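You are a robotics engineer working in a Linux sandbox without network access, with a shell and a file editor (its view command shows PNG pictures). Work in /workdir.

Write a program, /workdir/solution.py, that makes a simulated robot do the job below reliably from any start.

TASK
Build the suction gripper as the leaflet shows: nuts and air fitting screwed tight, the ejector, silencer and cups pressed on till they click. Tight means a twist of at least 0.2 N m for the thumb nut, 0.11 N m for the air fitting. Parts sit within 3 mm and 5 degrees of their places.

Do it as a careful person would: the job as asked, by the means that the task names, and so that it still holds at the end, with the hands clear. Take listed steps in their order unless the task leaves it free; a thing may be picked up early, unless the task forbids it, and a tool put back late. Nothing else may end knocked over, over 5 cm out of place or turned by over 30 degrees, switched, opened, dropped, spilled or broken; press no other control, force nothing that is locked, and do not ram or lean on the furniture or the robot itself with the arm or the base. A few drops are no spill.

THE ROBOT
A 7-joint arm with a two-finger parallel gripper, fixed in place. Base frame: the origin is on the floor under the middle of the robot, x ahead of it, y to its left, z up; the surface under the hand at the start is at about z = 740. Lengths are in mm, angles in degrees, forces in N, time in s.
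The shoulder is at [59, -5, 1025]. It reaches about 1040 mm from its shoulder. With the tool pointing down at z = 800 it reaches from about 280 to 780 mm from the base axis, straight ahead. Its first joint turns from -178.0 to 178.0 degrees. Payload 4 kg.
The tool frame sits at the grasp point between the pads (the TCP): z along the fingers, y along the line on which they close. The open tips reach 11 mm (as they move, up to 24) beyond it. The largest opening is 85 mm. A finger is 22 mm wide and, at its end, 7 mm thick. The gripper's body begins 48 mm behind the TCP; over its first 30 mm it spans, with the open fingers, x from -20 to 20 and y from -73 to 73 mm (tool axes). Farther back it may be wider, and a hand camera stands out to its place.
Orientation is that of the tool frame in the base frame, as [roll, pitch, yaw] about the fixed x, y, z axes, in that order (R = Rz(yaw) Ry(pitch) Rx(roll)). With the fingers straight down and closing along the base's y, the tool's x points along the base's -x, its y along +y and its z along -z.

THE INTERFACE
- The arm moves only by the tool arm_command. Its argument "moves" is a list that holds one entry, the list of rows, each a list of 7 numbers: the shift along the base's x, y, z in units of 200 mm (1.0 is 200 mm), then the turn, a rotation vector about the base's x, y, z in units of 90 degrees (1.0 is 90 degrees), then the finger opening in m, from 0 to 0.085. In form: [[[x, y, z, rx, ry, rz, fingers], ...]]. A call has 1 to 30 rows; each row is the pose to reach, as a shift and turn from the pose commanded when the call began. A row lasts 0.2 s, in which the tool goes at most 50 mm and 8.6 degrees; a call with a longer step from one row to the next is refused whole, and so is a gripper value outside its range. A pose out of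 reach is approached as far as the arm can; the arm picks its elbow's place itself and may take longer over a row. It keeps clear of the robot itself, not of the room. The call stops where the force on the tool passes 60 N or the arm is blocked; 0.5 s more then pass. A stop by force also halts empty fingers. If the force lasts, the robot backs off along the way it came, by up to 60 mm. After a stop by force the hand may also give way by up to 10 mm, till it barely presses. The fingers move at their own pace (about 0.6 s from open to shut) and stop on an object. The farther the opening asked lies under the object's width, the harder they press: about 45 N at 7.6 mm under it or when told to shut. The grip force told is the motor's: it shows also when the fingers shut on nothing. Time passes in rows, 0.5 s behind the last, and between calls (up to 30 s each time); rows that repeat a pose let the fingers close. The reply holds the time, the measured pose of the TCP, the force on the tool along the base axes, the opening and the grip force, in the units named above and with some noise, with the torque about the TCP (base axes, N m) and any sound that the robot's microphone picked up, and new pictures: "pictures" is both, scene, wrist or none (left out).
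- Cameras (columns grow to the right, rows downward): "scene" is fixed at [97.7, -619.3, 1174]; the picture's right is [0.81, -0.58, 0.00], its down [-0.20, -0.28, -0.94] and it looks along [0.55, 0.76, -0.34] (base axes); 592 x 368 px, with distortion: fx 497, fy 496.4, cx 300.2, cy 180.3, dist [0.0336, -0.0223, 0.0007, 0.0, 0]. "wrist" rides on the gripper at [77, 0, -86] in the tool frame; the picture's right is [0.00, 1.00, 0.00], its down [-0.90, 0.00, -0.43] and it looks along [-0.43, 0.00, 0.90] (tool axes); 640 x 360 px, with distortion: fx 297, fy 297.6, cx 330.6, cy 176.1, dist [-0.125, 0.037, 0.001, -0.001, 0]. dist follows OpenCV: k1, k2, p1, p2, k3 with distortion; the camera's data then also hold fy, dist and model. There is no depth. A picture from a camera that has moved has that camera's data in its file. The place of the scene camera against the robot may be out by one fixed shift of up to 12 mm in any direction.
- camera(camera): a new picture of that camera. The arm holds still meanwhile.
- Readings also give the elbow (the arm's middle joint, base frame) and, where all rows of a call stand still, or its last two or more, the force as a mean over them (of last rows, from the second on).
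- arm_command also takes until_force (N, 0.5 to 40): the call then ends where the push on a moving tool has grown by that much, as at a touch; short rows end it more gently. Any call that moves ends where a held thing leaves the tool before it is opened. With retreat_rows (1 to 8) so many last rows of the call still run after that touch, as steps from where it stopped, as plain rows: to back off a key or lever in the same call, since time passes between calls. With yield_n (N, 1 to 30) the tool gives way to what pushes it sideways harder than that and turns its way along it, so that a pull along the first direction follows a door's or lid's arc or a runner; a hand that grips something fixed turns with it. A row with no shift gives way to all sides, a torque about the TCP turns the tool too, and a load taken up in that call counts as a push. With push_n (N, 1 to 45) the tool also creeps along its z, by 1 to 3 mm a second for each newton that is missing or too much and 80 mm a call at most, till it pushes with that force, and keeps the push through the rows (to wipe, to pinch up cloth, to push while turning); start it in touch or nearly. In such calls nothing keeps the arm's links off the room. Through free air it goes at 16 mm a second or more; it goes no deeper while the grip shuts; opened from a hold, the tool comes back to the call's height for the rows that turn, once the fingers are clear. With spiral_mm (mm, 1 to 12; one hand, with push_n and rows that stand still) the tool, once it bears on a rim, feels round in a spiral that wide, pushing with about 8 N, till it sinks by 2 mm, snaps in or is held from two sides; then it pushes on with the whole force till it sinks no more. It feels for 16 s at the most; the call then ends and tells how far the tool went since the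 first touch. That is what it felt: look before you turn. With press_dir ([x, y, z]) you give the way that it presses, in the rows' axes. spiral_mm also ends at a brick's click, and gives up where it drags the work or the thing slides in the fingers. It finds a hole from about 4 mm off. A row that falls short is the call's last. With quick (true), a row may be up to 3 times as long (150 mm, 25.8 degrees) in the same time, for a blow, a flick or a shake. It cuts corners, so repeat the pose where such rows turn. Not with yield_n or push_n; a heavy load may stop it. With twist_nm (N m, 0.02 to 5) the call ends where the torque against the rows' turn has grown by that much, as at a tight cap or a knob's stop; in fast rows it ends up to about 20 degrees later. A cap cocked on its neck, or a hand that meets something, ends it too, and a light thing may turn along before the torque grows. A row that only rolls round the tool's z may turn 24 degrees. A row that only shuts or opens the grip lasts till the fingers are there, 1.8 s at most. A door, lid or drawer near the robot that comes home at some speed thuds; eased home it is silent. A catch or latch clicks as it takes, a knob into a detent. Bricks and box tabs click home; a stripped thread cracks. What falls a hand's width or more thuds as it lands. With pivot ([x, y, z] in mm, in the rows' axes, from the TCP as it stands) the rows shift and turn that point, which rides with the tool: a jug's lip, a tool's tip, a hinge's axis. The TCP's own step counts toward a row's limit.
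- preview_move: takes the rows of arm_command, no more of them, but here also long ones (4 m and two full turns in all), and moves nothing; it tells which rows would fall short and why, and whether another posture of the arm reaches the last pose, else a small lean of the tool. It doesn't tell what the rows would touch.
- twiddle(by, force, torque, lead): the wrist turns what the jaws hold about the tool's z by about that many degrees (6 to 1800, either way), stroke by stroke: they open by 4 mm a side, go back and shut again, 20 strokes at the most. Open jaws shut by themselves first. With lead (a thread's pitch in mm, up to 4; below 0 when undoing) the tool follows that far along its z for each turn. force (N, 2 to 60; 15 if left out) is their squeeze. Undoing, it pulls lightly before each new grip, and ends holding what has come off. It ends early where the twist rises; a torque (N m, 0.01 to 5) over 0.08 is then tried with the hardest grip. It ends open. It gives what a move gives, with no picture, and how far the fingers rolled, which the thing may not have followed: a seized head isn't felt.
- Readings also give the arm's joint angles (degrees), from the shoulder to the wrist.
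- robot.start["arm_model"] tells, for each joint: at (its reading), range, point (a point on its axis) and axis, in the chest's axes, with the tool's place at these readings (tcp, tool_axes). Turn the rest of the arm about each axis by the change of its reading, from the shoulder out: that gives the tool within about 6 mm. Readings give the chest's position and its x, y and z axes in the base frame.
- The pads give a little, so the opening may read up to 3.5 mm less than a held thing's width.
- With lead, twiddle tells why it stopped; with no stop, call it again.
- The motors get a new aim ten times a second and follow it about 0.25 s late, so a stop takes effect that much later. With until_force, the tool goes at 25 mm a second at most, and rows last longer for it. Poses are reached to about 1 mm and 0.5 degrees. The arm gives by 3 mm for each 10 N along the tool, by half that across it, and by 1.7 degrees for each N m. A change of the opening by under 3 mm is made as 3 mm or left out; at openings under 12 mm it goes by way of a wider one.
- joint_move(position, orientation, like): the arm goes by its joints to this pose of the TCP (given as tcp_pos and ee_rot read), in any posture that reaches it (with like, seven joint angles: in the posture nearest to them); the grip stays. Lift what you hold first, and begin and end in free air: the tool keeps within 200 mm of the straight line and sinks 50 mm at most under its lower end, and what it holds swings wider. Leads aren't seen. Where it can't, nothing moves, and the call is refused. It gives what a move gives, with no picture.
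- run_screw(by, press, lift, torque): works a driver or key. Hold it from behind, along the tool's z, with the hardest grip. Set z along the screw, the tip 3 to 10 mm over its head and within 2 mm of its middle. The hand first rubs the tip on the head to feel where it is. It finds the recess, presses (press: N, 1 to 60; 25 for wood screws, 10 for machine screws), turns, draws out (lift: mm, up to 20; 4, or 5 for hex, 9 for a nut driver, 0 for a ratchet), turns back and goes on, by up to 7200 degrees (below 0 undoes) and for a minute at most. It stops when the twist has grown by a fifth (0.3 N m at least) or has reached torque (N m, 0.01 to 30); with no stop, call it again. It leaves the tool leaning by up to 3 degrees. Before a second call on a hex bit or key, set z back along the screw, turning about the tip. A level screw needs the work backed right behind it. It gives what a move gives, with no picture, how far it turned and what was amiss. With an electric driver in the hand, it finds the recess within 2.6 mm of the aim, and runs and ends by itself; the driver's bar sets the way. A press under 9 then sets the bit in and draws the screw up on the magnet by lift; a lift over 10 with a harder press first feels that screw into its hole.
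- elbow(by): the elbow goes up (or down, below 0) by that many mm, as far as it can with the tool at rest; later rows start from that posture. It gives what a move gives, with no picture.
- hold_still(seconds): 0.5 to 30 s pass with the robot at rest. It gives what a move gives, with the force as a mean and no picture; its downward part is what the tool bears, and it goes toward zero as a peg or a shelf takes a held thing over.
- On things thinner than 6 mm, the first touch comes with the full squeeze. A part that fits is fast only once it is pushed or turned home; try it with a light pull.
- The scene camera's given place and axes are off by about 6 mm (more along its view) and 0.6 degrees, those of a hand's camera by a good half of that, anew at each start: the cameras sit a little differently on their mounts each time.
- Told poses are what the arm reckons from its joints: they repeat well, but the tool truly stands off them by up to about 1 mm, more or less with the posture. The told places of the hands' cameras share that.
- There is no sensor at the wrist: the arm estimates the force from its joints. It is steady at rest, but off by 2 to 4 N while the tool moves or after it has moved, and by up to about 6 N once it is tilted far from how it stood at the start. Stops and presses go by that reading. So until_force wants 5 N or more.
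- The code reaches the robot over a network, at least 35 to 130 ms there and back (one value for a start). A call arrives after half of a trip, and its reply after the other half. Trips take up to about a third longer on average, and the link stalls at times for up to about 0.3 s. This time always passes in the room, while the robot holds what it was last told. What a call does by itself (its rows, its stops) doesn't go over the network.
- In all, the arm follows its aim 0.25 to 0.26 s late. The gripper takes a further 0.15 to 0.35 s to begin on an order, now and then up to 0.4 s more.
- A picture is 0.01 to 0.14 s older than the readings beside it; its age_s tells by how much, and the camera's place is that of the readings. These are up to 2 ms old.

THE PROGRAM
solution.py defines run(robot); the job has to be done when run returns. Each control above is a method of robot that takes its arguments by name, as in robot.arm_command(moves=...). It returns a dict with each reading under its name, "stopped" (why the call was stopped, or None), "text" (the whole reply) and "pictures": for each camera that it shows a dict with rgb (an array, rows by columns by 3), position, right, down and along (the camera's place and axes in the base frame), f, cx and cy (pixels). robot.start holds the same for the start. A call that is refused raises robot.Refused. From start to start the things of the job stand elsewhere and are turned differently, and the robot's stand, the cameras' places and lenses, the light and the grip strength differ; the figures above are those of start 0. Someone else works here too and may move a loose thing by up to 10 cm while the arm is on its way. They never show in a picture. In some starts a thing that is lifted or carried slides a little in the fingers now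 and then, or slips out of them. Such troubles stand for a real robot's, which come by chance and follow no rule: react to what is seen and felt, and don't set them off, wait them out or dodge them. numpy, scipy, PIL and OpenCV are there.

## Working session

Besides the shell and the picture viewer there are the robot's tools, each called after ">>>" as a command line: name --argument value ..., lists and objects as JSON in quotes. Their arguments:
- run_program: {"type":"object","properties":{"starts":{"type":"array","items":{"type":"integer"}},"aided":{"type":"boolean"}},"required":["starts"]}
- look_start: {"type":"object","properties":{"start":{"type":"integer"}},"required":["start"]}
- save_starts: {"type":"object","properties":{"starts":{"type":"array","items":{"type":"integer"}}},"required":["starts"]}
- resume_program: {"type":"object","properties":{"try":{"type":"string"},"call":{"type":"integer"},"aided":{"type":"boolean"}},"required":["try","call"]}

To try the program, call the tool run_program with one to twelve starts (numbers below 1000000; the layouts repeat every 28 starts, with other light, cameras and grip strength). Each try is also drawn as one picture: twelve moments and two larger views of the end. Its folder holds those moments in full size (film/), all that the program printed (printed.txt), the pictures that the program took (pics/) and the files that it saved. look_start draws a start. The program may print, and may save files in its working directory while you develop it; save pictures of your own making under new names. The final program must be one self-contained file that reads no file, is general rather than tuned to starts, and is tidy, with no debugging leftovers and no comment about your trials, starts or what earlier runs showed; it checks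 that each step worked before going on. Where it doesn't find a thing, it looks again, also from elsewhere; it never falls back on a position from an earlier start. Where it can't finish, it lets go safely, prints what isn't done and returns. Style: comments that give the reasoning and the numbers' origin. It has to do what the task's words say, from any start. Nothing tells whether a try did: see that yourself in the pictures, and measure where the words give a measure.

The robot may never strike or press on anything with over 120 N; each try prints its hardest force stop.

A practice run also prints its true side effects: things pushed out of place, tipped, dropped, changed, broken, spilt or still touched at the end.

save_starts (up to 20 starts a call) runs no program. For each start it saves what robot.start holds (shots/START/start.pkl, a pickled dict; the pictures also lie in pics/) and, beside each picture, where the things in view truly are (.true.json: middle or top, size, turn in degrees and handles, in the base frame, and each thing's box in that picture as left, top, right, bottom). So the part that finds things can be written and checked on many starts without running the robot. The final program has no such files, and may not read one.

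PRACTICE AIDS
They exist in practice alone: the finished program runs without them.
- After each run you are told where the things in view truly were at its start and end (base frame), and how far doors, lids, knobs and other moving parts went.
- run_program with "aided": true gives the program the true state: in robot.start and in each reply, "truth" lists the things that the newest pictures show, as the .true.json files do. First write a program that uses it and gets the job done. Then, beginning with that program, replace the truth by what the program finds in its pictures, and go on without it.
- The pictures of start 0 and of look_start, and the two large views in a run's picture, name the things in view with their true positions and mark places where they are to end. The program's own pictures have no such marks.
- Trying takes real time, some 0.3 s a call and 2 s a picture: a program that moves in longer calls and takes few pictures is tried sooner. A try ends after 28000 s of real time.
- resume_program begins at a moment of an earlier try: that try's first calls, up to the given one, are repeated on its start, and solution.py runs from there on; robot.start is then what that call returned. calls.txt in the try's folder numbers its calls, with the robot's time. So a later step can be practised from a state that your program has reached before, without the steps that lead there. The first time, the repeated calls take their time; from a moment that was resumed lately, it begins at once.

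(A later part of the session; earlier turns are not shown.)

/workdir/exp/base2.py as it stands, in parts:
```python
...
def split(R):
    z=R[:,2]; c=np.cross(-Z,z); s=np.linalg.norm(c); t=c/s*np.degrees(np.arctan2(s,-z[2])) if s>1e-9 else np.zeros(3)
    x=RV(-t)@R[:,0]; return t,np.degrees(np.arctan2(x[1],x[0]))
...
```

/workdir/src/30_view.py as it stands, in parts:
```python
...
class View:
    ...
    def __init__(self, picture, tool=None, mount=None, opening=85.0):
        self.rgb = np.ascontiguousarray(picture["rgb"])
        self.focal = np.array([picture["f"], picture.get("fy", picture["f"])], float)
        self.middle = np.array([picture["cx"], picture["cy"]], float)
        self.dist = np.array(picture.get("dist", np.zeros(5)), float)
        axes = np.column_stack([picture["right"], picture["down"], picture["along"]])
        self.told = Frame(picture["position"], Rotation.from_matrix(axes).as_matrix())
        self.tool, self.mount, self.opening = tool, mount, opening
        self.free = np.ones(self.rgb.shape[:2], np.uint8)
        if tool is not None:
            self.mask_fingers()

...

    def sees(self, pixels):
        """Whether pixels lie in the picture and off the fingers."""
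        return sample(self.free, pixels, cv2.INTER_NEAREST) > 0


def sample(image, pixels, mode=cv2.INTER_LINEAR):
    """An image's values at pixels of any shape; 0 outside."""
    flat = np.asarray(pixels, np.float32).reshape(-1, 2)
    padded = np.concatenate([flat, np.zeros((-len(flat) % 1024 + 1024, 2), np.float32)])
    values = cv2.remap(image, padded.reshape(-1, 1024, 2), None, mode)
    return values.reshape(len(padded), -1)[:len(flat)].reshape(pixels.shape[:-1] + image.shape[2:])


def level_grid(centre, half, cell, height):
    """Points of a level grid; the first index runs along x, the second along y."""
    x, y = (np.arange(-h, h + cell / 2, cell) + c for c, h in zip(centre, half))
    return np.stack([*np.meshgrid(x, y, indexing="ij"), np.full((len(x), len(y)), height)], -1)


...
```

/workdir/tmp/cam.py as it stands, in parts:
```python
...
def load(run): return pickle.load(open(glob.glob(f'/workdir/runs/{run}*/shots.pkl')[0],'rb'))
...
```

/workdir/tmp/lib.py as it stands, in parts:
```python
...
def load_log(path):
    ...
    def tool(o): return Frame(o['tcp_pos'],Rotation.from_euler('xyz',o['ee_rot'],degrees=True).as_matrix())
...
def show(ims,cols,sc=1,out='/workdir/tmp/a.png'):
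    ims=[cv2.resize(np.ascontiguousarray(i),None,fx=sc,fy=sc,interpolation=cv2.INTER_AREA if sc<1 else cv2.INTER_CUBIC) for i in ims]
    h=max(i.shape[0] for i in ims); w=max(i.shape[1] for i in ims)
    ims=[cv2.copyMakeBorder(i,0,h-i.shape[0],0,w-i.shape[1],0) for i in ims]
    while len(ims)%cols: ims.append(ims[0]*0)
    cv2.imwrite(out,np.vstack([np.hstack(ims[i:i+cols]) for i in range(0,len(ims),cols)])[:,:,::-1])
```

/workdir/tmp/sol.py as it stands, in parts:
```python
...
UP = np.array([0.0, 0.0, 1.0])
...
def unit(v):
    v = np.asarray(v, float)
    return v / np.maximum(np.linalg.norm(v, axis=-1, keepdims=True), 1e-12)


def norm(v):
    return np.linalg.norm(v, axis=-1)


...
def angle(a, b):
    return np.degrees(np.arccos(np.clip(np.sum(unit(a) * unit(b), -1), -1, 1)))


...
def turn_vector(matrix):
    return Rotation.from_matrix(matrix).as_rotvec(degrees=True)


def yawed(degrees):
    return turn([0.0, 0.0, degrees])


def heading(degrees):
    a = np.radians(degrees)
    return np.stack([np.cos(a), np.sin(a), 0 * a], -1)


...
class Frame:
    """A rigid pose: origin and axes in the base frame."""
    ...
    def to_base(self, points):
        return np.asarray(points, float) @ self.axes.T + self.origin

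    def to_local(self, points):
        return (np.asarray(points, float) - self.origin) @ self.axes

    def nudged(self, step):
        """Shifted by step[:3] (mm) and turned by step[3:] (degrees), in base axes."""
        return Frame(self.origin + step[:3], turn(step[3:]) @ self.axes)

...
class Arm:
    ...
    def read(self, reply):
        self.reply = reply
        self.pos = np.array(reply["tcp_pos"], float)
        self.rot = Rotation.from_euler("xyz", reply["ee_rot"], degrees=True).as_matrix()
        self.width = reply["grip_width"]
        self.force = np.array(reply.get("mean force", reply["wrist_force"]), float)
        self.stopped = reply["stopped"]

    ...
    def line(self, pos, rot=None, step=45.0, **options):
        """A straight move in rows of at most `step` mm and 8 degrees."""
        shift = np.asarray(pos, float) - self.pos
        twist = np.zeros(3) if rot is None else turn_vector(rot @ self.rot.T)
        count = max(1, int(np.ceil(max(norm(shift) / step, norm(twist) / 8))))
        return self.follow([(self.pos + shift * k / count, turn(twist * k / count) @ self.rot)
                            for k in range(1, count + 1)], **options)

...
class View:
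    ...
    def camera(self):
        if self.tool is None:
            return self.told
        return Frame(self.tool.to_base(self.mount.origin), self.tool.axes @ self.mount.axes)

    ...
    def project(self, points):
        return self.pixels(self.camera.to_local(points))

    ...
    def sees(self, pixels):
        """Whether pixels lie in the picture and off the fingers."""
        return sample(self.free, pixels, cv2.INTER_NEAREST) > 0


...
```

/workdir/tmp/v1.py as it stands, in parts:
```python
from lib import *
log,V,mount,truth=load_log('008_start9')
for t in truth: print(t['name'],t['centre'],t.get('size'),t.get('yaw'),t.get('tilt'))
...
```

View /workdir/tmp/a.png

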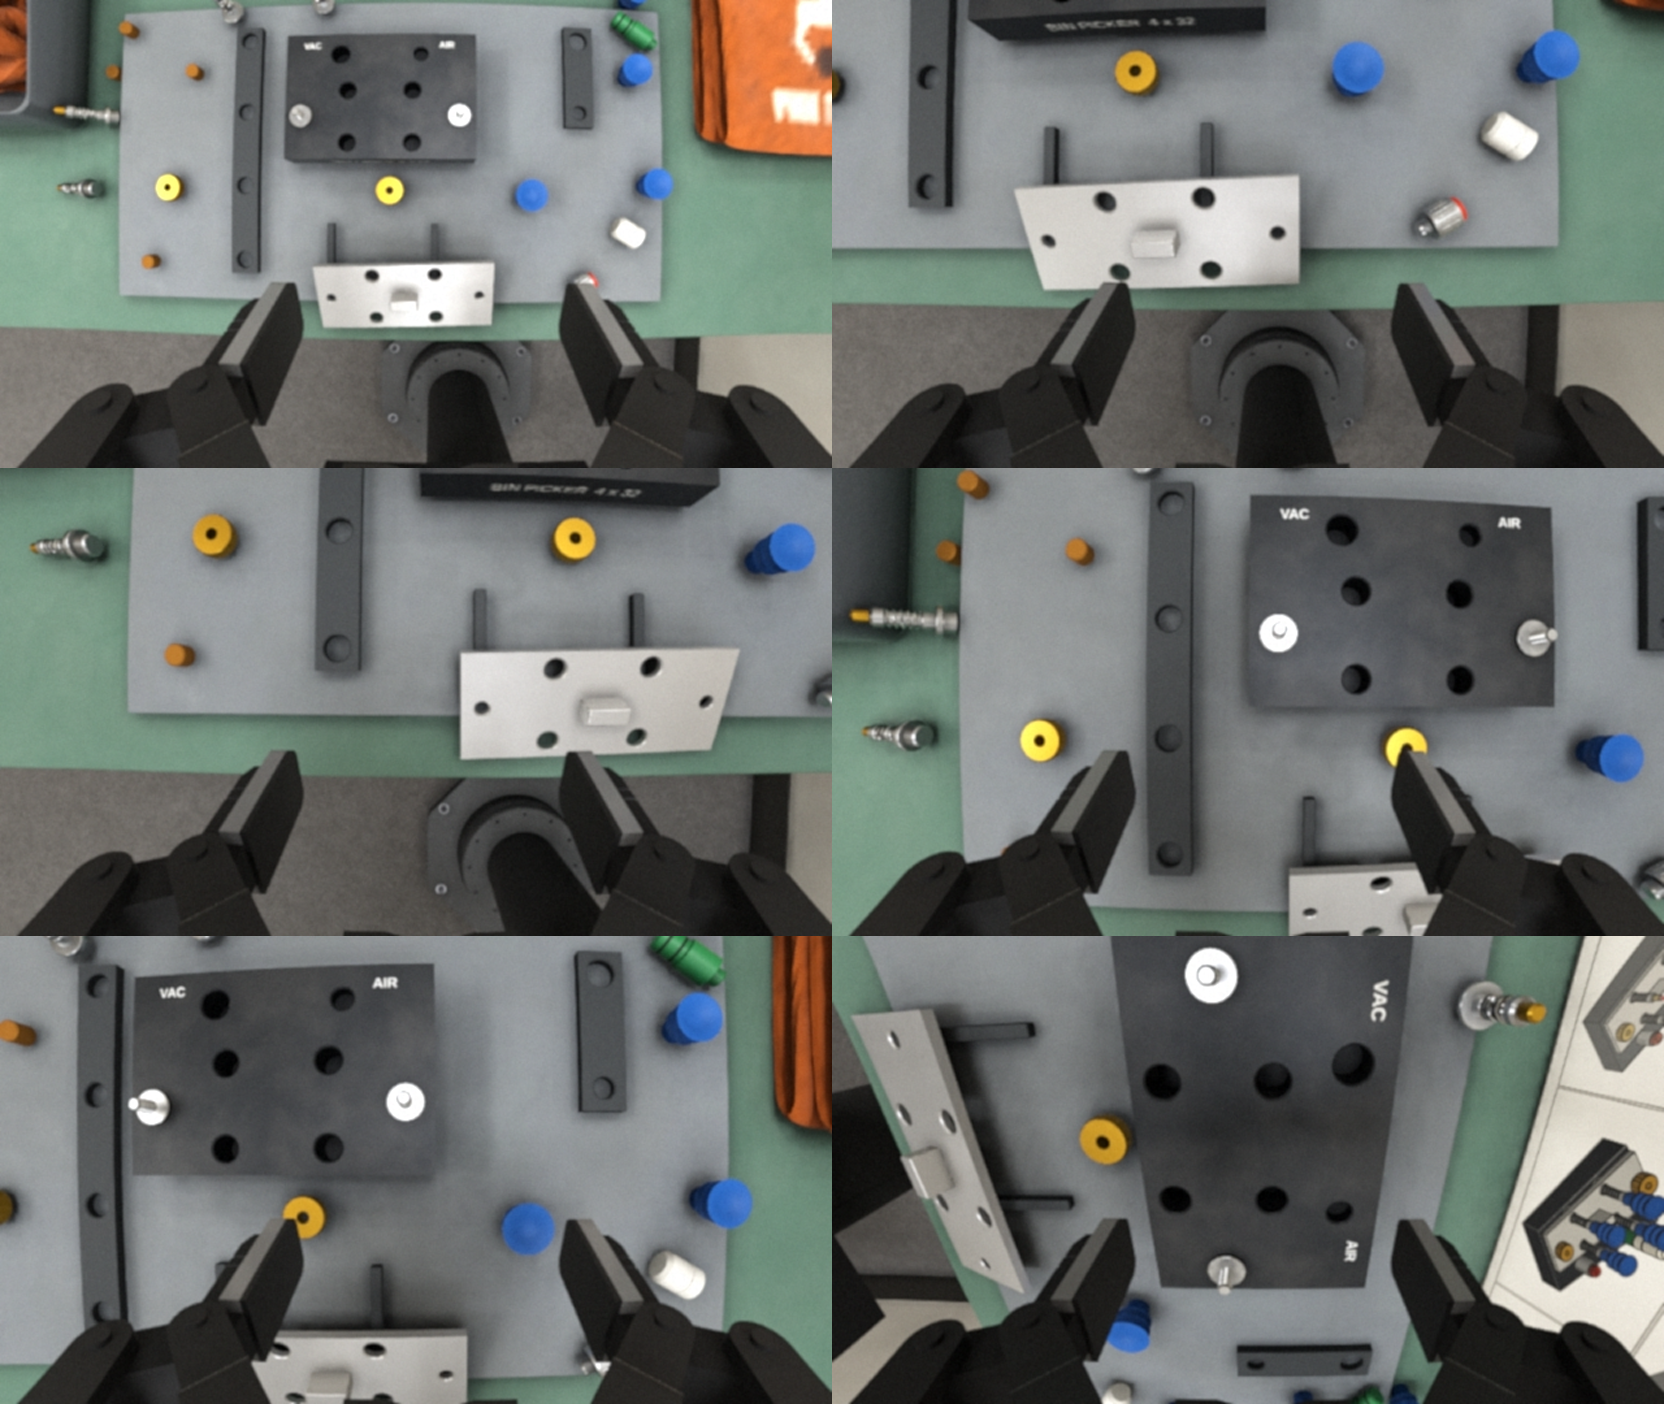

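```bash
cd /workdir/tmp && cat > v2.py <<'EOF'
from lib import *
ims=[]
for run in ('008_start9','008_start15','008_start6'):
    log,V,mount,truth=load_log(run)
    for name in ('cup stem','air fitting','ejector','silencer','thumb nut','filter'):
        ts=[t for t in truth if name in t['name']]
        ts.sort(key=lambda t:-t.get('tilt',0))
        for t in ts[:2 if name=='cup stem' else 1]:
            c=np.array(t['centre'])+[1,0,0]
            vs=[v for v in V if v.sees(v.project(c+np.array([[0,0,0],[25,0,0],[-25,0,0],[0,25,0],[0,-25,0]]))).all()]
            vs.sort(key=lambda v:norm(v.camera.origin-c))
            for v in vs[:2]:
                p=v.project(c); s=297/v.camera.to_local(c)[2]*40
                M=np.array([[110/s,0,110-p[0]*110/s],[0,110/s,110-p[1]*110/s]])
                im=cv2.warpAffine(v.rgb,M,(220,220),flags=cv2.INTER_CUBIC); cv2.putText(im,f"{name[:8]} {t.get('tilt')}",(2,12),0,0.45,(255,255,0)); ims.append(im)
show(ims,7)
EOF
python3 v2.py; python3 - <<'EOF'
import json,glob
names={}
for f in sorted(glob.glob('/workdir/shots/*/pics/*.true.json')):
    d=json.load(open(f))
    for t in (d if isinstance(d,list) else d.get('things',d)):
        names.setdefault(t['name'],[]).append((f.split('/')[3],t.get('centre'),t.get('size'),t.get('yaw')))
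for k,v in names.items(): print(k,len(v),v[0])
EOF
```

```text
gripper manifold 52 ('0', [654.0, 30.0, 778.0], [190.0, 126.0, 57.0], -90.0)
bronze filter 208 ('0', [431.0, 300.0, 747.0], [16.0, 16.0, 14.0], 100.0)
cup stem 208 ('0', [651.0, -94.0, 779.0], [24.0, 24.0, 58.0], 66.0)
clamp plate 52 ('0', [493.0, 30.0, 770.0], [184.0, 76.0, 24.0], -90.0)
thumb nut 104 ('0', [705.0, 350.0, 749.0], [27.0, 27.0, 14.0], -33.0)
air fitting 52 ('0', [766.0, -36.0, 761.0], [22.0, 22.0, 32.0], -131.0)
ejector cartridge 52 ('0', [595.0, -126.0, 761.0], [22.0, 22.0, 55.0], 65.0)
silencer 52 ('0', [558.0, -180.0, 765.0], [23.0, 23.0, 30.0], -90.0)
suction cup 52 ('0', [460.0, -181.0, 765.0], [32.0, 32.0, 30.0], 164.0)
```

View /workdir/tmp/a.png

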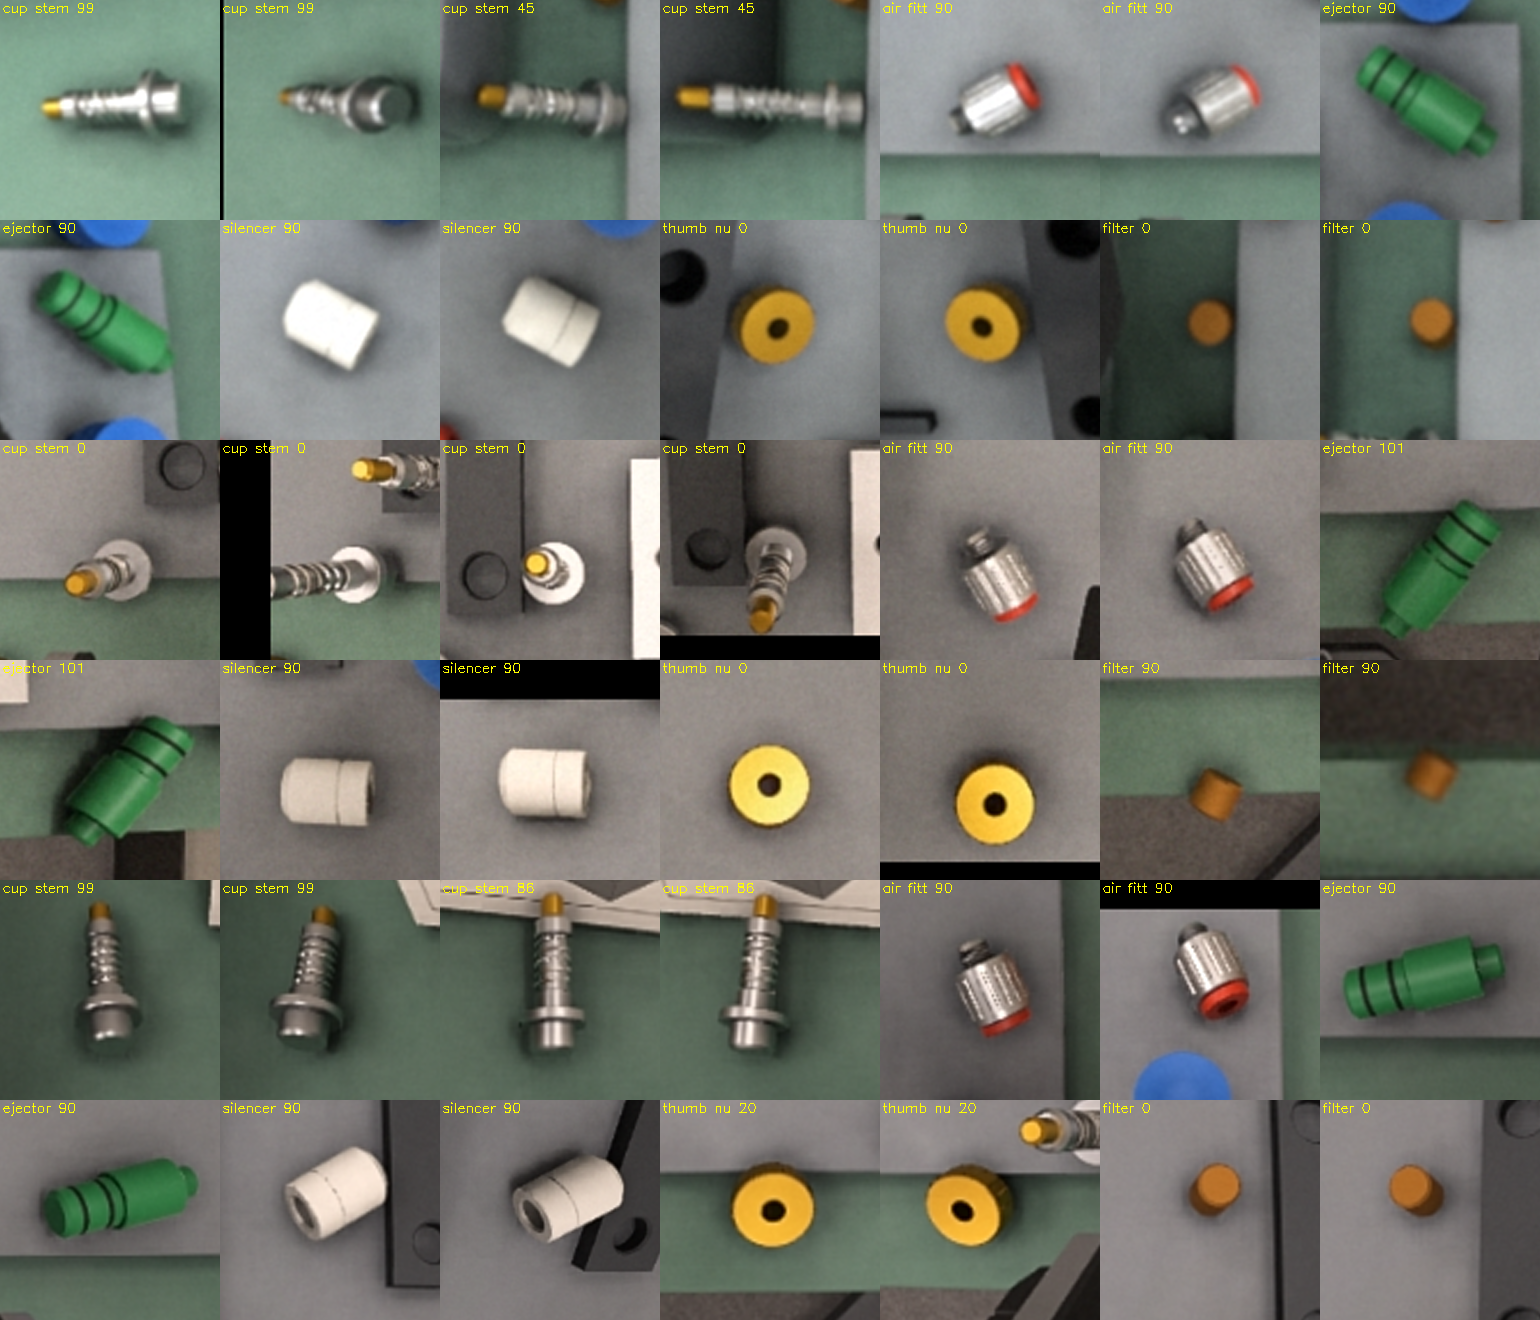

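```bash
cd /workdir
cat > src/40_slab.py <<'EOF'


# ---------------------------------------------------------------- the manifold and the plate

# Measured in close-up pictures, from the middle of the top face; x is the long side.
BORES = [(-32, 4), (32, 4), (-32, -48), (32, -48)]
STUDS = [(-80, -22), (80, -22)]
VAC_PORT, AIR_PORT = (-40, 41), (40, 41)
PLATE_PLACE = (0, -22)


class Slab:
    """A block that is known by its top face: an outline and discs (x, y, z, radius, shade),
    where the shade says how much brighter than the face a disc is."""

    def __init__(self, half, thickness, discs, contrast):
        self.half, self.thickness, self.discs, self.contrast = np.array(half), thickness, discs, contrast
        self.frame = None
        points, outward, sign = [], [], []
        for k in (0, 1):
            for side in (-1, 1):
                for along in np.arange(3 - half[1 - k], half[1 - k] - 2, 4.0):
                    points.append(np.roll([side * half[k], along], k).tolist() + [0])
                    outward.append(side * np.eye(3)[k])
                    sign.append(-1 if contrast > 0 else 0)   # a dark block's sides are darker still
        for x, y, z, radius, shade in discs:
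            for way in heading(np.arange(0, 360, 15)):
                points.append([x, y, z] + radius * way)
                outward.append(way)
                sign.append(-np.sign(shade))
        self.points, self.outward, self.sign = np.array(points), np.array(outward), np.array(sign)

    def at(self, place, height=0.0):
        return self.frame.to_base([*place, height])

    def search(self, views, centre, half, height):
        """Coarse place and yaw: correlates the face's pattern with the views laid on its level."""
        grid = level_grid(centre, half, 2, height)
        plan = np.nan_to_num(np.nanmedian([view.plan(grid) for view in views], axis=0))
        patch, best = level_grid((0, 0), (124, 124), 2, 0), -np.inf
        for yaw in range(0, 360, 4):
            local = (patch @ yawed(yaw))[..., :2]
            outside = (np.abs(local) - self.half).max(-1)
            pattern = -self.contrast * balanced((outside > 0) & (outside < 10), (outside < 0) & (outside > -10))
            for x, y, _, radius, shade in self.discs:
                off = norm(local - [x, y]) - radius
                pattern += shade / len(self.discs) * balanced(off < 0, (off > 0) & (off < 6))
            score = cv2.filter2D(plan, -1, pattern.astype(np.float32))
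            if score.max() > best:
                best = score.max()
                self.frame = Frame(grid.reshape(-1, 3)[score.argmax()], yawed(yaw))

    def edges(self, view, frame, reach, visible):
        """The contour points for which the view has an edge within `reach` mm: the points, the
        edges' pixels and normals, and the share of all visible points that they make up."""
        points, outward = frame.to_base(self.points), self.outward @ frame.axes.T
        pixels = view.project(points)
        tangents = unit(view.project(points + np.cross(frame.axes[:, 2], outward)) - pixels)
        normals = tangents[:, ::-1] * [1, -1]
        normals *= np.sign(np.sum(normals * (view.project(points + outward) - pixels), -1))[:, None]
        span = max(2.5, reach * view.focal[0] / norm(frame.origin - view.camera.origin))
        steps = np.arange(-span - 1, span + 1.01, 0.5)
        probes = pixels[:, None] + normals[:, None] * steps[:, None]
        shade = np.mean([sample(view.grey, probes + k * tangents[:, None]) for k in (-1.2, 0, 1.2)], 0)
        slope = shade[:, 2:] - shade[:, :-2]
        slope = np.where(self.sign[:, None] == 0, np.abs(slope), slope * self.sign[:, None])
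        rows, peak = np.arange(len(points)), np.argmax(slope * (1 - 0.5 * (steps[1:-1] / span) ** 2), 1)
        inner = np.clip(peak, 1, slope.shape[1] - 2)
        before, top, after = (slope[rows, inner + k] for k in (-1, 0, 1))
        offset = steps[inner + 1] + np.clip(0.25 * (after - before) / np.maximum(2 * top - before - after, 1e-6), -0.5, 0.5)
        seen = (sample(visible, probes, cv2.INTER_NEAREST) > 0).all(1)
        found = seen & (peak == inner) & (top > 2 + 0.04 * shade[rows, inner + 1])
        return self.points[found], (pixels + normals * offset[:, None])[found], normals[found], seen.sum()

    def fit(self, views, doubt, reaches=(5, 2.5, 1.2), covers=(), mount_doubt=None):
        """Lays the contour onto the views' edges. `doubt` says how far (3 in mm, 3 in degrees)
        the frame may be off; with `mount_doubt` the camera's mount is corrected as well.
        Returns the share of the visible contour that lies on an edge, and its point count."""
        mount, start = views[0].mount, self.frame
        first_mount = Frame(mount.origin, mount.axes)
        visible = [view.without(covers) for view in views]
        doubt = np.array([*doubt, *(mount_doubt or ())], float)
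        step = np.zeros(len(doubt))

        def misses(step):
            frame = start.nudged(step[:6])
            camera = first_mount.nudged(step[6:]) if mount_doubt else mount
            return np.concatenate([
                np.sum((view.pixels(camera.to_local(view.tool.to_local(frame.to_base(points)))) - pixels) * normals, -1)
                for view, (points, pixels, normals, _) in zip(views, edges)])

        for reach in reaches:
            edges = [self.edges(view, self.frame, reach, mask) for view, mask in zip(views, visible)]
            step = robust_solve(misses, step, doubt, tolerance=0.4 * reach)
            self.frame = start.nudged(step[:6])
            if mount_doubt:
                corrected = first_mount.nudged(step[6:])
                mount.origin, mount.axes = corrected.origin, corrected.axes
        count = np.sum(np.abs(misses(step)) < 1)
        return count / max(1, sum(edge[3] for edge in edges)), count


def balanced(plus, minus):
    """A pattern that measures the mean over one area less that over another."""
    return plus / plus.sum() - minus / minus.sum()


def robust_solve(misses, step, doubt, tolerance):
    """Gauss-Newton steps that give little weight to misses beyond the tolerance."""
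    for _ in range(4):
        miss = misses(step)
        slopes = np.column_stack([(misses(step + e) - miss) / 0.01 for e in 0.01 * np.eye(len(step))])
        weighted = slopes.T / (1 + (miss / tolerance) ** 2) / 4    # neighbours' errors go together
        step = step - np.linalg.solve(weighted @ slopes + np.diag(doubt ** -2), weighted @ miss + step / doubt ** 2)
    return step


def new_manifold():
    holes = [(*place, 0, 9, -1) for place in BORES] + [(*VAC_PORT, 0, 10, -1), (*AIR_PORT, 0, 7.7, -1)]
    return Slab((95, 63), 38, holes + [(*place, 3, 11, 2) for place in STUDS], contrast=-0.5)


def new_plate():
    holes = [(x, y - PLATE_PLACE[1], 0, 7.5, -1) for x, y in BORES] + [(x, 0, 0, 5, -1) for x, _ in STUDS]
    return Slab((92, 38), 6, holes, contrast=1.0)
EOF
python3 - <<'EOF'
import re
s=open('/workdir/src/30_view.py').read()
s=s.replace('''        self.free = np.ones(self.rgb.shape[:2], np.uint8)
''','''        self.grey = self.rgb.astype(np.float32).mean(-1)
        self.free = np.ones(self.rgb.shape[:2], np.uint8)
''')
s=s.replace('''    def sees(self, pixels):''','''    def without(self, covers):
        """The mask of the pixels that neither the fingers nor these convex bodies cover."""
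        mask = self.free.copy()
        for corners in covers:
            cv2.fillConvexPoly(mask, cv2.convexHull(np.round(self.project(corners)).astype(np.int32)), 0)
        return mask

    def plan(self, grid):
        """The log of the brightness at the points of a grid, less its median; NaN where unseen."""
        pixels = self.project(grid)
        shade = np.log(sample(self.grey, pixels) + 10)
        return np.where(self.sees(pixels), shade - np.log(np.median(self.grey[self.free > 0]) + 10), np.nan)

    def sees(self, pixels):''')
open('/workdir/src/30_view.py','w').write(s)
EOF
cat > tmp/s1.py <<'EOF'
from lib import *
import time,warnings; warnings.simplefilter('ignore')
ims=[]
for run in ('008_start9','008_start15','008_start6'):
    log,V,mount,truth=load_log(run)
    M=new_manifold(); t=time.time(); M.search(V[:2],(620,80),(260,340),788); print(run,M.frame.origin,M.frame.yaw,time.time()-t)
    print([ (t['centre'],t['yaw'],t['tilt']) for t in truth if 'manif' in t['name'] or 'plate' in t['name']])
    print(M.fit([V[1]],(10,10,1,.2,.2,5),(8,5,3,2)),M.frame.origin,M.frame.yaw)
    zt=log[-1][1]['tcp_pos'][2]-24.1; M.frame.origin[2]=zt; m0=Frame(mount.origin,mount.axes)
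    t=time.time(); print(M.fit(V[1:],(10,10,.05,.2,.2,5),(6,5,3,2,1.2),mount_doubt=(3,3,3,.6,.6,.6)),M.frame.origin,M.frame.yaw,M.frame.axes[:,2]*57,time.time()-t)
    print('mount',mount.origin,mount.origin-m0.origin,turn_vector(mount.axes@m0.axes.T))
    F=M.frame
    for v in V[1:]:
        M.frame=F; r=M.fit([v],(3,3,.5,.2,.2,2),(2,1.2))
        if r[1]>80: print(v.tag,np.round(r,2),M.frame.origin-F.origin,turn_vector(M.frame.axes@F.axes.T))
    M.frame=F
    P=new_plate(); P.search(V[1:14],(580,80),(260,340),764); print('plate',P.frame.origin,P.frame.yaw)
    print(P.fit(V[1:14],(10,10,10,20,20,5),(14,10,7,5,3,2,1.2)),P.frame.origin,P.frame.yaw,angle(P.frame.axes[:,2],UP))
    for v in (V[-2],V[-3]):
        im=cv2.resize(v.rgb,None,fx=1.3,fy=1.3)
        for S in (M,P):
            for p in v.project(S.frame.to_base(S.points)): cv2.circle(im,tuple(np.round((p+.5)*1.3-.5).astype(int)),1,(255,0,0),-1)
        ims.append(im)
show(ims,2)
EOF
cd tmp && python3 s1.py
```

```text
008_start9 [606. 130. 788.] -87.99999999999999 0.8373417854309082
[([604.0, 130.0, 778.0], -90.0, 0), ([399.0, 106.0, 767.0], -88.0, 23)]
(np.float64(0.8706896551724138), np.int64(303)) [608.31 129.28 786.42] -90.01203941348594
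(np.float64(0.6457905544147844), np.int64(1887)) [603.83 130.29 787.4 ] -89.95777259867609 [ 0.2   0.01 57.  ] 0.287705659866333
mount [ 75.45   0.6  -89.47] [-1.15  1.8  -3.17] [ 0.41 -0.33  0.05]
over [  0.86 301.  ] [ 0.07  0.24 -0.09] [-0.01  0.   -0.03]
survey [  0.6 103. ] [-0.07 -0.43  0.07] [ 0.01 -0.01 -0.04]
survey [  0.61 213.  ] [ 0.14 -0.16 -0.1 ] [-0.04  0.03 -0.13]
survey [  0.63 218.  ] [ 0.02 -0.1  -0.11] [0.04 0.03 0.08]
survey [  0.58 103.  ] [-0.15  0.47 -0.06] [ 0.01  0.02 -0.02]
cal [  0.64 204.  ] [-0.08  0.11  0.01] [ 0.01  0.03 -0.03]
cal [  0.64 209.  ] [0.05 0.12 0.06] [ 0.    0.02 -0.02]
cal [  0.64 203.  ] [ 0.05  0.23 -0.01] [-0.01  0.05  0.03]
plate [400. 106. 764.] 92.0
(np.float64(0.7521367521367521), np.int64(1056)) [400.76 105.93 761.69] 91.87638646151932 22.583755942376527
008_start15 [732.  96. 788.] 172.0 0.89853835105896
[([719.0, 99.0, 778.0], 171.0, 0), ([543.0, 130.0, 770.0], -90.0, 0)]
(np.float64(0.288), np.int64(36)) [735.92  97.77 788.35] 170.69944997763136
(np.float64(0.16305680425010216), np.int64(399)) [740.28  96.73 787.3 ] 171.11406784343106 [ 0.05  0.07 57.  ] 0.2796761989593506
mount [ 78.45  -1.4  -78.86] [ 2.31 -2.03  7.01] [-0.26 -0.03 -0.05]
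survey [ 0.29 81.  ] [-0.42  0.25  0.26] [-0.08  0.03  0.19]
cal [ 0.29 83.  ] [ 0.29 -0.42  0.48] [-0.02  0.01  0.13]
plate [542. 130. 764.] 88.0
(np.float64(0.4613778705636743), np.int64(663)) [540.98 130.9  763.57] 89.92599555833979 0.04781092932553181
008_start6 [612.  80. 788.] -87.99999999999999 0.9160394668579102
[([604.0, 80.0, 778.0], -90.0, 0), ([443.0, 80.0, 770.0], -90.0, 0)]
(np.float64(0.735632183908046), np.int64(256)) [611.74  80.96 790.32] -89.87394334298287
(np.float64(0.756442831215971), np.int64(2084)) [604.55  80.51 787.91] -90.04177661723652 [ 0.09  0.07 57.  ] 0.30141663551330566
mount [ 68.84   0.64 -80.18] [-9.56  0.81  5.52] [0.06 0.25 0.11]
over [  0.89 308.  ] [ 0.14 -0.06 -0.  ] [-0.01  0.02  0.02]
survey [  0.74 123.  ] [0.03 0.1  0.04] [ 0.04 -0.01  0.03]
survey [  0.71 247.  ] [-0.01  0.02 -0.03] [-0.04  0.07 -0.07]
survey [  0.71 246.  ] [-0.11  0.06  0.13] [0.03 0.   0.03]
survey [  0.67 110.  ] [ 0.01  0.06 -0.12] [0.03 0.02 0.01]
survey [ 0.66 85.  ] [0.63 0.21 0.06] [ 0.02 -0.01 -0.16]
survey [ 0.86 96.  ] [ 0.29 -0.2   0.  ] [-0.01 -0.   -0.21]
cal [  0.69 214.  ] [-0.14  0.01  0.17] [-0.02  0.04  0.03]
cal [  0.71 234.  ] [ 0.28 -0.08  0.3 ] [0.02 0.03 0.02]
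cal [  0.71 220.  ] [-0.11  0.18  0.06] [0.03 0.05 0.08]
plate [444.  80. 764.] 92.0
(np.float64(0.8507957559681698), np.int64(1283)) [443.21  80.65 764.1 ] 89.97323637879705 0.16003761925730042
```

View /workdir/tmp/a.png

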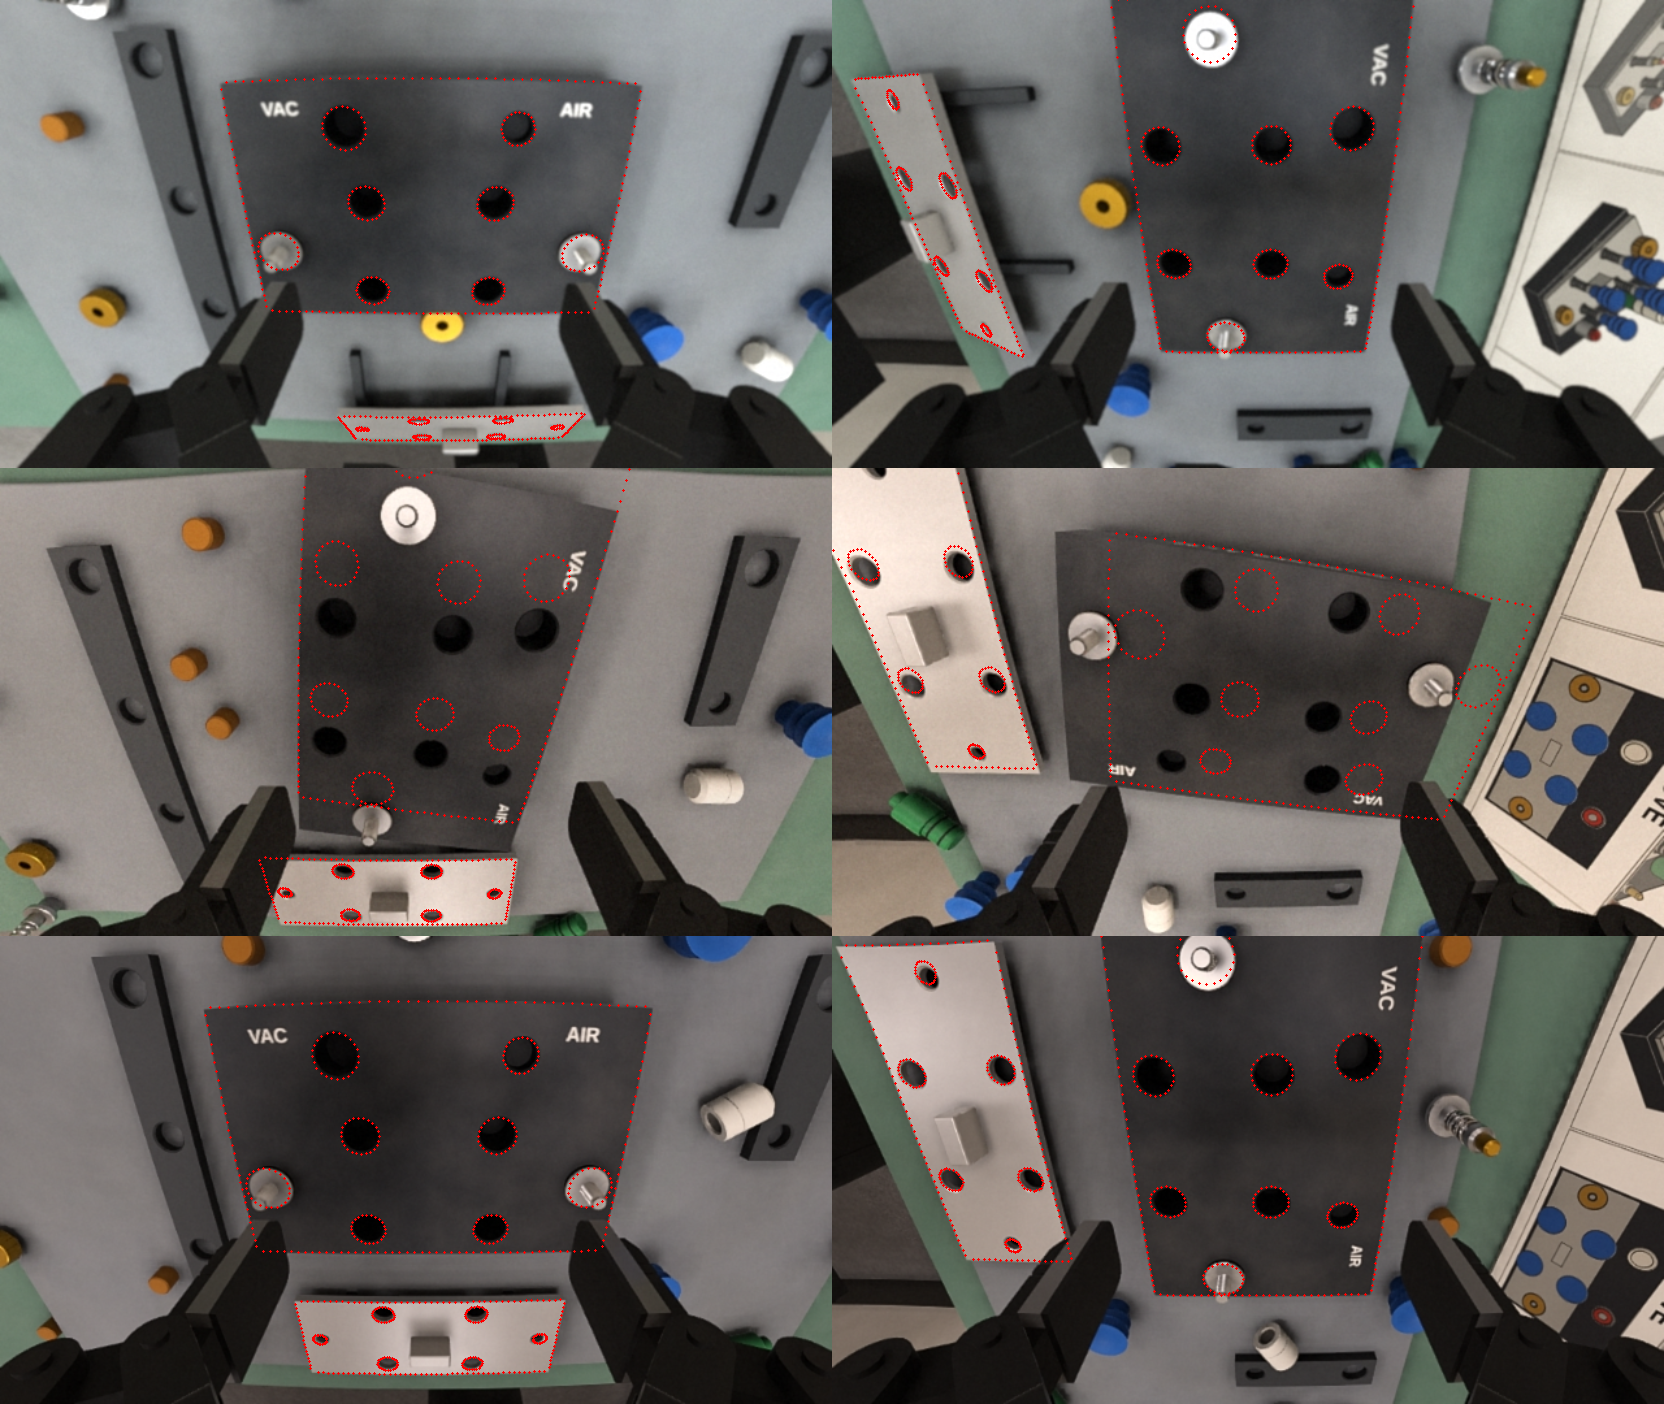

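```bash
cd /workdir/tmp && cat > s2.py <<'EOF'
from lib import *
import time,warnings; warnings.simplefilter('ignore')
def calib(V,mount,M,zs=3):
    cal=[v for v in V if v.tag=='cal']; frames=[]; F=M.frame
    for v in cal:
        M.search([v],F.origin[:2],(150,150),788); r=M.fit([v],(10,10,10,1,1,5),(6,4,2.5,1.2)); frames.append(M.frame)
    # hand-eye
    A=np.vstack([np.hstack([np.eye(3),-v.tool.axes]) for v in cal]+[[0,0,1,0,0,0]]); b=np.r_[np.concatenate([f.origin for f in frames]),788]
    x=np.linalg.lstsq(A,b,rcond=None)[0]; mount.origin+=x[3:]; M.frame=Frame(x[:3],frames[0].axes)
    print(x, M.fit(cal,(3,3,1,1,1,1),(3,2,1.2),mount_doubt=(3,3,3,.6,.6,.6)),M.frame.origin,mount.origin)
    print(M.fit(V[1:],(3,3,zs,1,1,1),(3,2,1.2),mount_doubt=(3,3,3,.6,.6,.6)),M.frame.origin,M.frame.axes[:,2]*57,mount.origin)
if __name__=='__main__':
  for run in ('008_start9','008_start15','008_start6'):
    log,V,mount,truth=load_log(run)
    M=new_manifold(); M.search(V[:2],(620,80),(260,340),788); print(run,'touch',log[-1][1]['tcp_pos'][2]-24.1)
    calib(V,mount,M)
    P=new_plate(); P.search(V[1:14],(580,80),(260,340),764); P.fit(V[1:14],(10,10,10,20,20,5),(14,10,7,5,3,2,1.2))
    for S in (M,P):
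      for d in S.discs:
        x=np.array(d[:4],float)
        for reach in (2.5,1.5,1.2):
            T=Slab((3,3),1,[(*x,d[4])],1); T.points,T.outward,T.sign=T.points[-24:],T.outward[-24:],T.sign[-24:]
            E=[T.edges(v,S.frame,reach,v.free) for v in V[1:]]
            def res(y): return np.concatenate([np.sum((v.project(S.frame.to_base(y[:3]+(e[0]-x[:3])/x[3]*y[3]))-e[1])*e[2],-1) for v,e in zip(V[1:],E)])
            x=least_squares(res,x,loss='cauchy',f_scale=.4).x
        print('  ',d[:4],x-d[:4],end='')
      print()
      E=[S.edges(v,S.frame,1.5,v.free) for v in V[1:]]
      for k in (0,1):
        for sd in (-1,1):
            r=np.concatenate([(np.sum((e[1]-v.project(S.frame.to_base(e[0])))*e[2],-1)*v.camera.to_local(S.frame.to_base(e[0]))[:,2]/297)[e[0][:,k]==sd*S.half[k]] for v,e in zip(V[1:],E)]); print('  side',k,sd,np.median(r).round(2),end='')
      print()
EOF
python3 s2.py
```

```text
008_start9 touch 787.4
[604.12 130.46 788.    -1.99   0.52  -4.29] (np.float64(0.6687435098650052), np.int64(644)) [604.06 130.4  788.06] [ 75.87   0.14 -90.02]
(np.float64(0.6538856555973982), np.int64(1910)) [603.87 130.27 787.73] [ 0.35 -0.03 57.  ] [ 75.52   0.61 -89.84]
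   (-32, 4, 0, 9) [-0.14  0.56 -0.47 -0.62]   (32, 4, 0, 9) [ 0.1   0.58 -0.2  -0.5 ]   (-32, -48, 0, 9) [-0.26  0.64 -0.66 -0.52]   (32, -48, 0, 9) [-0.18  0.59  0.11 -0.45]   (-40, 41, 0, 10) [-0.03  0.64 -0.21 -0.62]   (40, 41, 0, 7.7) [-0.01  0.6  -0.08 -0.38]   (-80, -22, 3, 11) [ 2.07  0.7   0.86 -0.05]   (80, -22, 3, 11) [-2.12  0.6   0.78  0.01]
  side 0 -1 0.06  side 0 1 -0.01  side 1 -1 0.21  side 1 1 -0.06
   (-32, 26, 0, 7.5) [ 0.04  0.01 -1.09 -0.88]   (32, 26, 0, 7.5) [ 0.19 -0.14 -0.99 -0.89]   (-32, -26, 0, 7.5) [ 0.04 -0.12 -0.73 -0.86]   (32, -26, 0, 7.5) [ 0.08 -0.07 -0.74 -0.88]   (-80, 0, 0, 5) [ 2.07 -0.12 -0.99 -0.77]   (80, 0, 0, 5) [-1.84 -0.15 -0.75 -0.76]
  side 0 -1 0.06  side 0 1 0.14  side 1 -1 0.01  side 1 1 0.03
008_start15 touch 787.3
[718.18  98.33 788.     3.09  -0.42   7.12] (np.float64(0.7054507337526206), np.int64(673)) [718.19  98.33 787.99] [ 79.02  -0.9  -78.77]
(np.float64(0.7088402270884022), np.int64(1748)) [718.21  98.43 787.44] [ 0.06 -0.24 57.  ] [ 78.77  -0.74 -78.31]
   (-32, 4, 0, 9) [ 0.02  0.51  0.11 -0.06]   (32, 4, 0, 9) [ 0.05  0.42  0.03 -0.11]   (-32, -48, 0, 9) [-0.02  0.33  0.2   0.06]   (32, -48, 0, 9) [-0.03  0.44  0.24  0.01]   (-40, 41, 0, 10) [0.02 0.46 0.33 0.04]   (40, 41, 0, 7.7) [-0.01  0.4   0.27 -0.04]   (-80, -22, 3, 11) [ 2.01  0.4   0.49 -0.17]   (80, -22, 3, 11) [-2.03  0.51  0.29 -0.19]
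  side 0 -1 0.03  side 0 1 0.01  side 1 -1 0.41  side 1 1 -0.35
   (-32, 26, 0, 7.5) [ 0.18  0.16 -0.7  -0.37]   (32, 26, 0, 7.5) [ 0.19  0.07 -0.69 -0.37]   (-32, -26, 0, 7.5) [ 0.22  0.04 -0.77 -0.41]   (32, -26, 0, 7.5) [ 0.14 -0.02 -0.61 -0.36]   (-80, 0, 0, 5) [ 2.29  0.26 -0.76 -0.35]   (80, 0, 0, 5) [-1.84  0.03 -0.78 -0.3 ]
  side 0 -1 0.01  side 0 1 0.3  side 1 -1 0.03  side 1 1 0.35
008_start6 touch 787.9
[604.71  80.49 788.    -8.86   0.52   6.03] (np.float64(0.7484143763213531), np.int64(708)) [604.7   80.49 787.99] [ 69.33   0.35 -79.72]
(np.float64(0.752087114337568), np.int64(2072)) [604.53  80.53 788.43] [ 0.21  0.09 57.  ] [ 68.72   0.67 -80.74]
   (-32, 4, 0, 9) [ 0.    0.31 -0.12 -0.18]   (32, 4, 0, 9) [ 0.08  0.39  0.2  -0.05]   (-32, -48, 0, 9) [-0.1   0.43 -0.02 -0.01]   (32, -48, 0, 9) [ 0.04  0.42 -0.1   0.04]   (-40, 41, 0, 10) [-0.06  0.44  0.3  -0.07]   (40, 41, 0, 7.7) [ 0.06  0.52  0.47 -0.  ]   (-80, -22, 3, 11) [ 1.96  0.53  0.64 -0.19]   (80, -22, 3, 11) [-1.92  0.58  0.48 -0.19]
  side 0 -1 0.13  side 0 1 0.14  side 1 -1 0.37  side 1 1 -0.07
   (-32, 26, 0, 7.5) [-0.17  0.1  -0.8  -0.34]   (32, 26, 0, 7.5) [-0.09  0.04 -0.92 -0.22]   (-32, -26, 0, 7.5) [-0.22  0.01 -0.8  -0.32]   (32, -26, 0, 7.5) [-0.06  0.08 -1.01 -0.27]   (-80, 0, 0, 5) [ 1.83  0.08 -0.64 -0.31]   (80, 0, 0, 5) [-2.12  0.05 -0.93 -0.22]
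  side 0 -1 0.22  side 0 1 0.04  side 1 -1 0.08  side 1 1 0.16
```

```bash
cd /workdir && python3 - <<'EOF'
s=open('/workdir/src/40_slab.py').read()
s=s.replace('''BORES = [(-32, 4), (32, 4), (-32, -48), (32, -48)]
STUDS = [(-80, -22), (80, -22)]
VAC_PORT, AIR_PORT = (-40, 41), (40, 41)
PLATE_PLACE = (0, -22)''','''BORES = [(-32, 4.5), (32, 4.5), (-32, -47.5), (32, -47.5)]
STUDS = [(-78, -21.5), (78, -21.5)]
VAC_PORT, AIR_PORT = (-40, 41.5), (40, 41.5)
PLATE_PLACE = (0, -21.5)''')
s=s.replace("Slab((95, 63), 38, holes + [(*place, 3, 11, 2)","Slab((95, 63.1), 38, holes + [(*place, 3.5, 10.8, 2)")
s=s.replace("0, 7.5, -1) for x, y in BORES] + [(x, 0, 0, 5, -1)","-0.8, 7.2, -1) for x, y in BORES] + [(x, 0, -0.8, 4.7, -1)")
open('/workdir/src/40_slab.py','w').write(s)
EOF
cat > tmp/s3.py <<'EOF'
from s2 import *
import matplotlib
EOF
cd tmp; python3 -c "import matplotlib" ; cat > s3.py <<'EOF'
from s2 import *
plots=[]
for run in ('008_start9','008_start15','008_start6'):
    log,V,mount,truth=load_log(run)
    M=new_manifold(); M.search(V[:2],(620,80),(260,340),788); calib(V,mount,M)
    pickle.dump((V,mount,M,truth),open(f'cal_{run}.pkl','wb'))
    cen={'9':(558,130),'15':(658,130),'6':(558,80)}[run[9:]]
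    g=level_grid(cen,(150,295),6,750); ref=[]
    for v in V[1:]:
        px=v.project(g); c=sample(v.rgb,px)[v.sees(px)].astype(float); ref.append(np.median(c,0))
    print(np.round(ref).astype(int).tolist())
    W=np.median(ref,0)
    im=np.zeros((500,560,3),np.uint8); cv2.line(im,(0,250),(560,250),(60,60,60)); cv2.line(im,(220,0),(220,500),(60,60,60))
    def put(c,col):
        l=np.log((c+8.)/(W+8)); x=l[:,0]-l[:,2]; y=l[:,1]-(l[:,0]+l[:,2])/2
        im[np.clip(250-y*200,0,499).astype(int),np.clip(220+x*120,0,559).astype(int)]=col
    for v in V[1:14]: put(v.rgb[v.free>0][::40],(90,90,90))
    for t in truth:
        col={'bronze':(255,120,0),'thumb':(255,255,0),'suction':(0,100,255),'ejector':(0,255,0),'silencer':(255,255,255),'air':(255,0,0),'cup':(255,0,255)}.get(t['name'].split()[0])
        if col is None: continue
        c=np.array(t['centre'],float); r=t['size'][0]*.3
        if t['name']=='cup stem':
            if t['tilt']>1: continue
            c[2]+=24; r=2
        if t['name']=='air fitting': r=17
        pts=c+unit(np.random.randn(60,3))*r*np.random.rand(60,1)**.3
        for v in V[1:]:
            px=v.project(pts); put(sample(v.rgb,px)[v.sees(px)],col)
    plots.append(im)
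show(plots,3)
EOF
python3 s3.py | grep -v np.float
```

```text
[[150, 154, 157], [152, 156, 160], [142, 145, 149], [140, 144, 147], [164, 167, 169], [141, 144, 145], [122, 125, 126], [111, 115, 117], [130, 134, 138], [106, 109, 110], [116, 121, 123], [120, 123, 125], [133, 135, 135], [94, 99, 97], [130, 133, 131], [106, 108, 107]]
[[140, 132, 129], [144, 136, 132], [141, 134, 130], [149, 142, 137], [140, 132, 127], [137, 130, 124], [134, 126, 120], [139, 130, 128], [108, 102, 98], [87, 82, 80], [118, 112, 106], [110, 102, 97], [131, 124, 117], [112, 105, 100], [125, 117, 113], [102, 94, 88]]
[[132, 126, 127], [123, 118, 118], [125, 119, 120], [133, 128, 128], [135, 129, 127], [121, 114, 113], [106, 101, 102], [99, 94, 95], [118, 113, 114], [87, 84, 86], [95, 92, 91], [78, 76, 74], [108, 102, 100], [88, 84, 83], [104, 100, 99], [89, 85, 83]]Traceback (most recent call last):
  File "<string>", line 1, in <module>
    import matplotlib
ModuleNotFoundError: No module named 'matplotlib'
```

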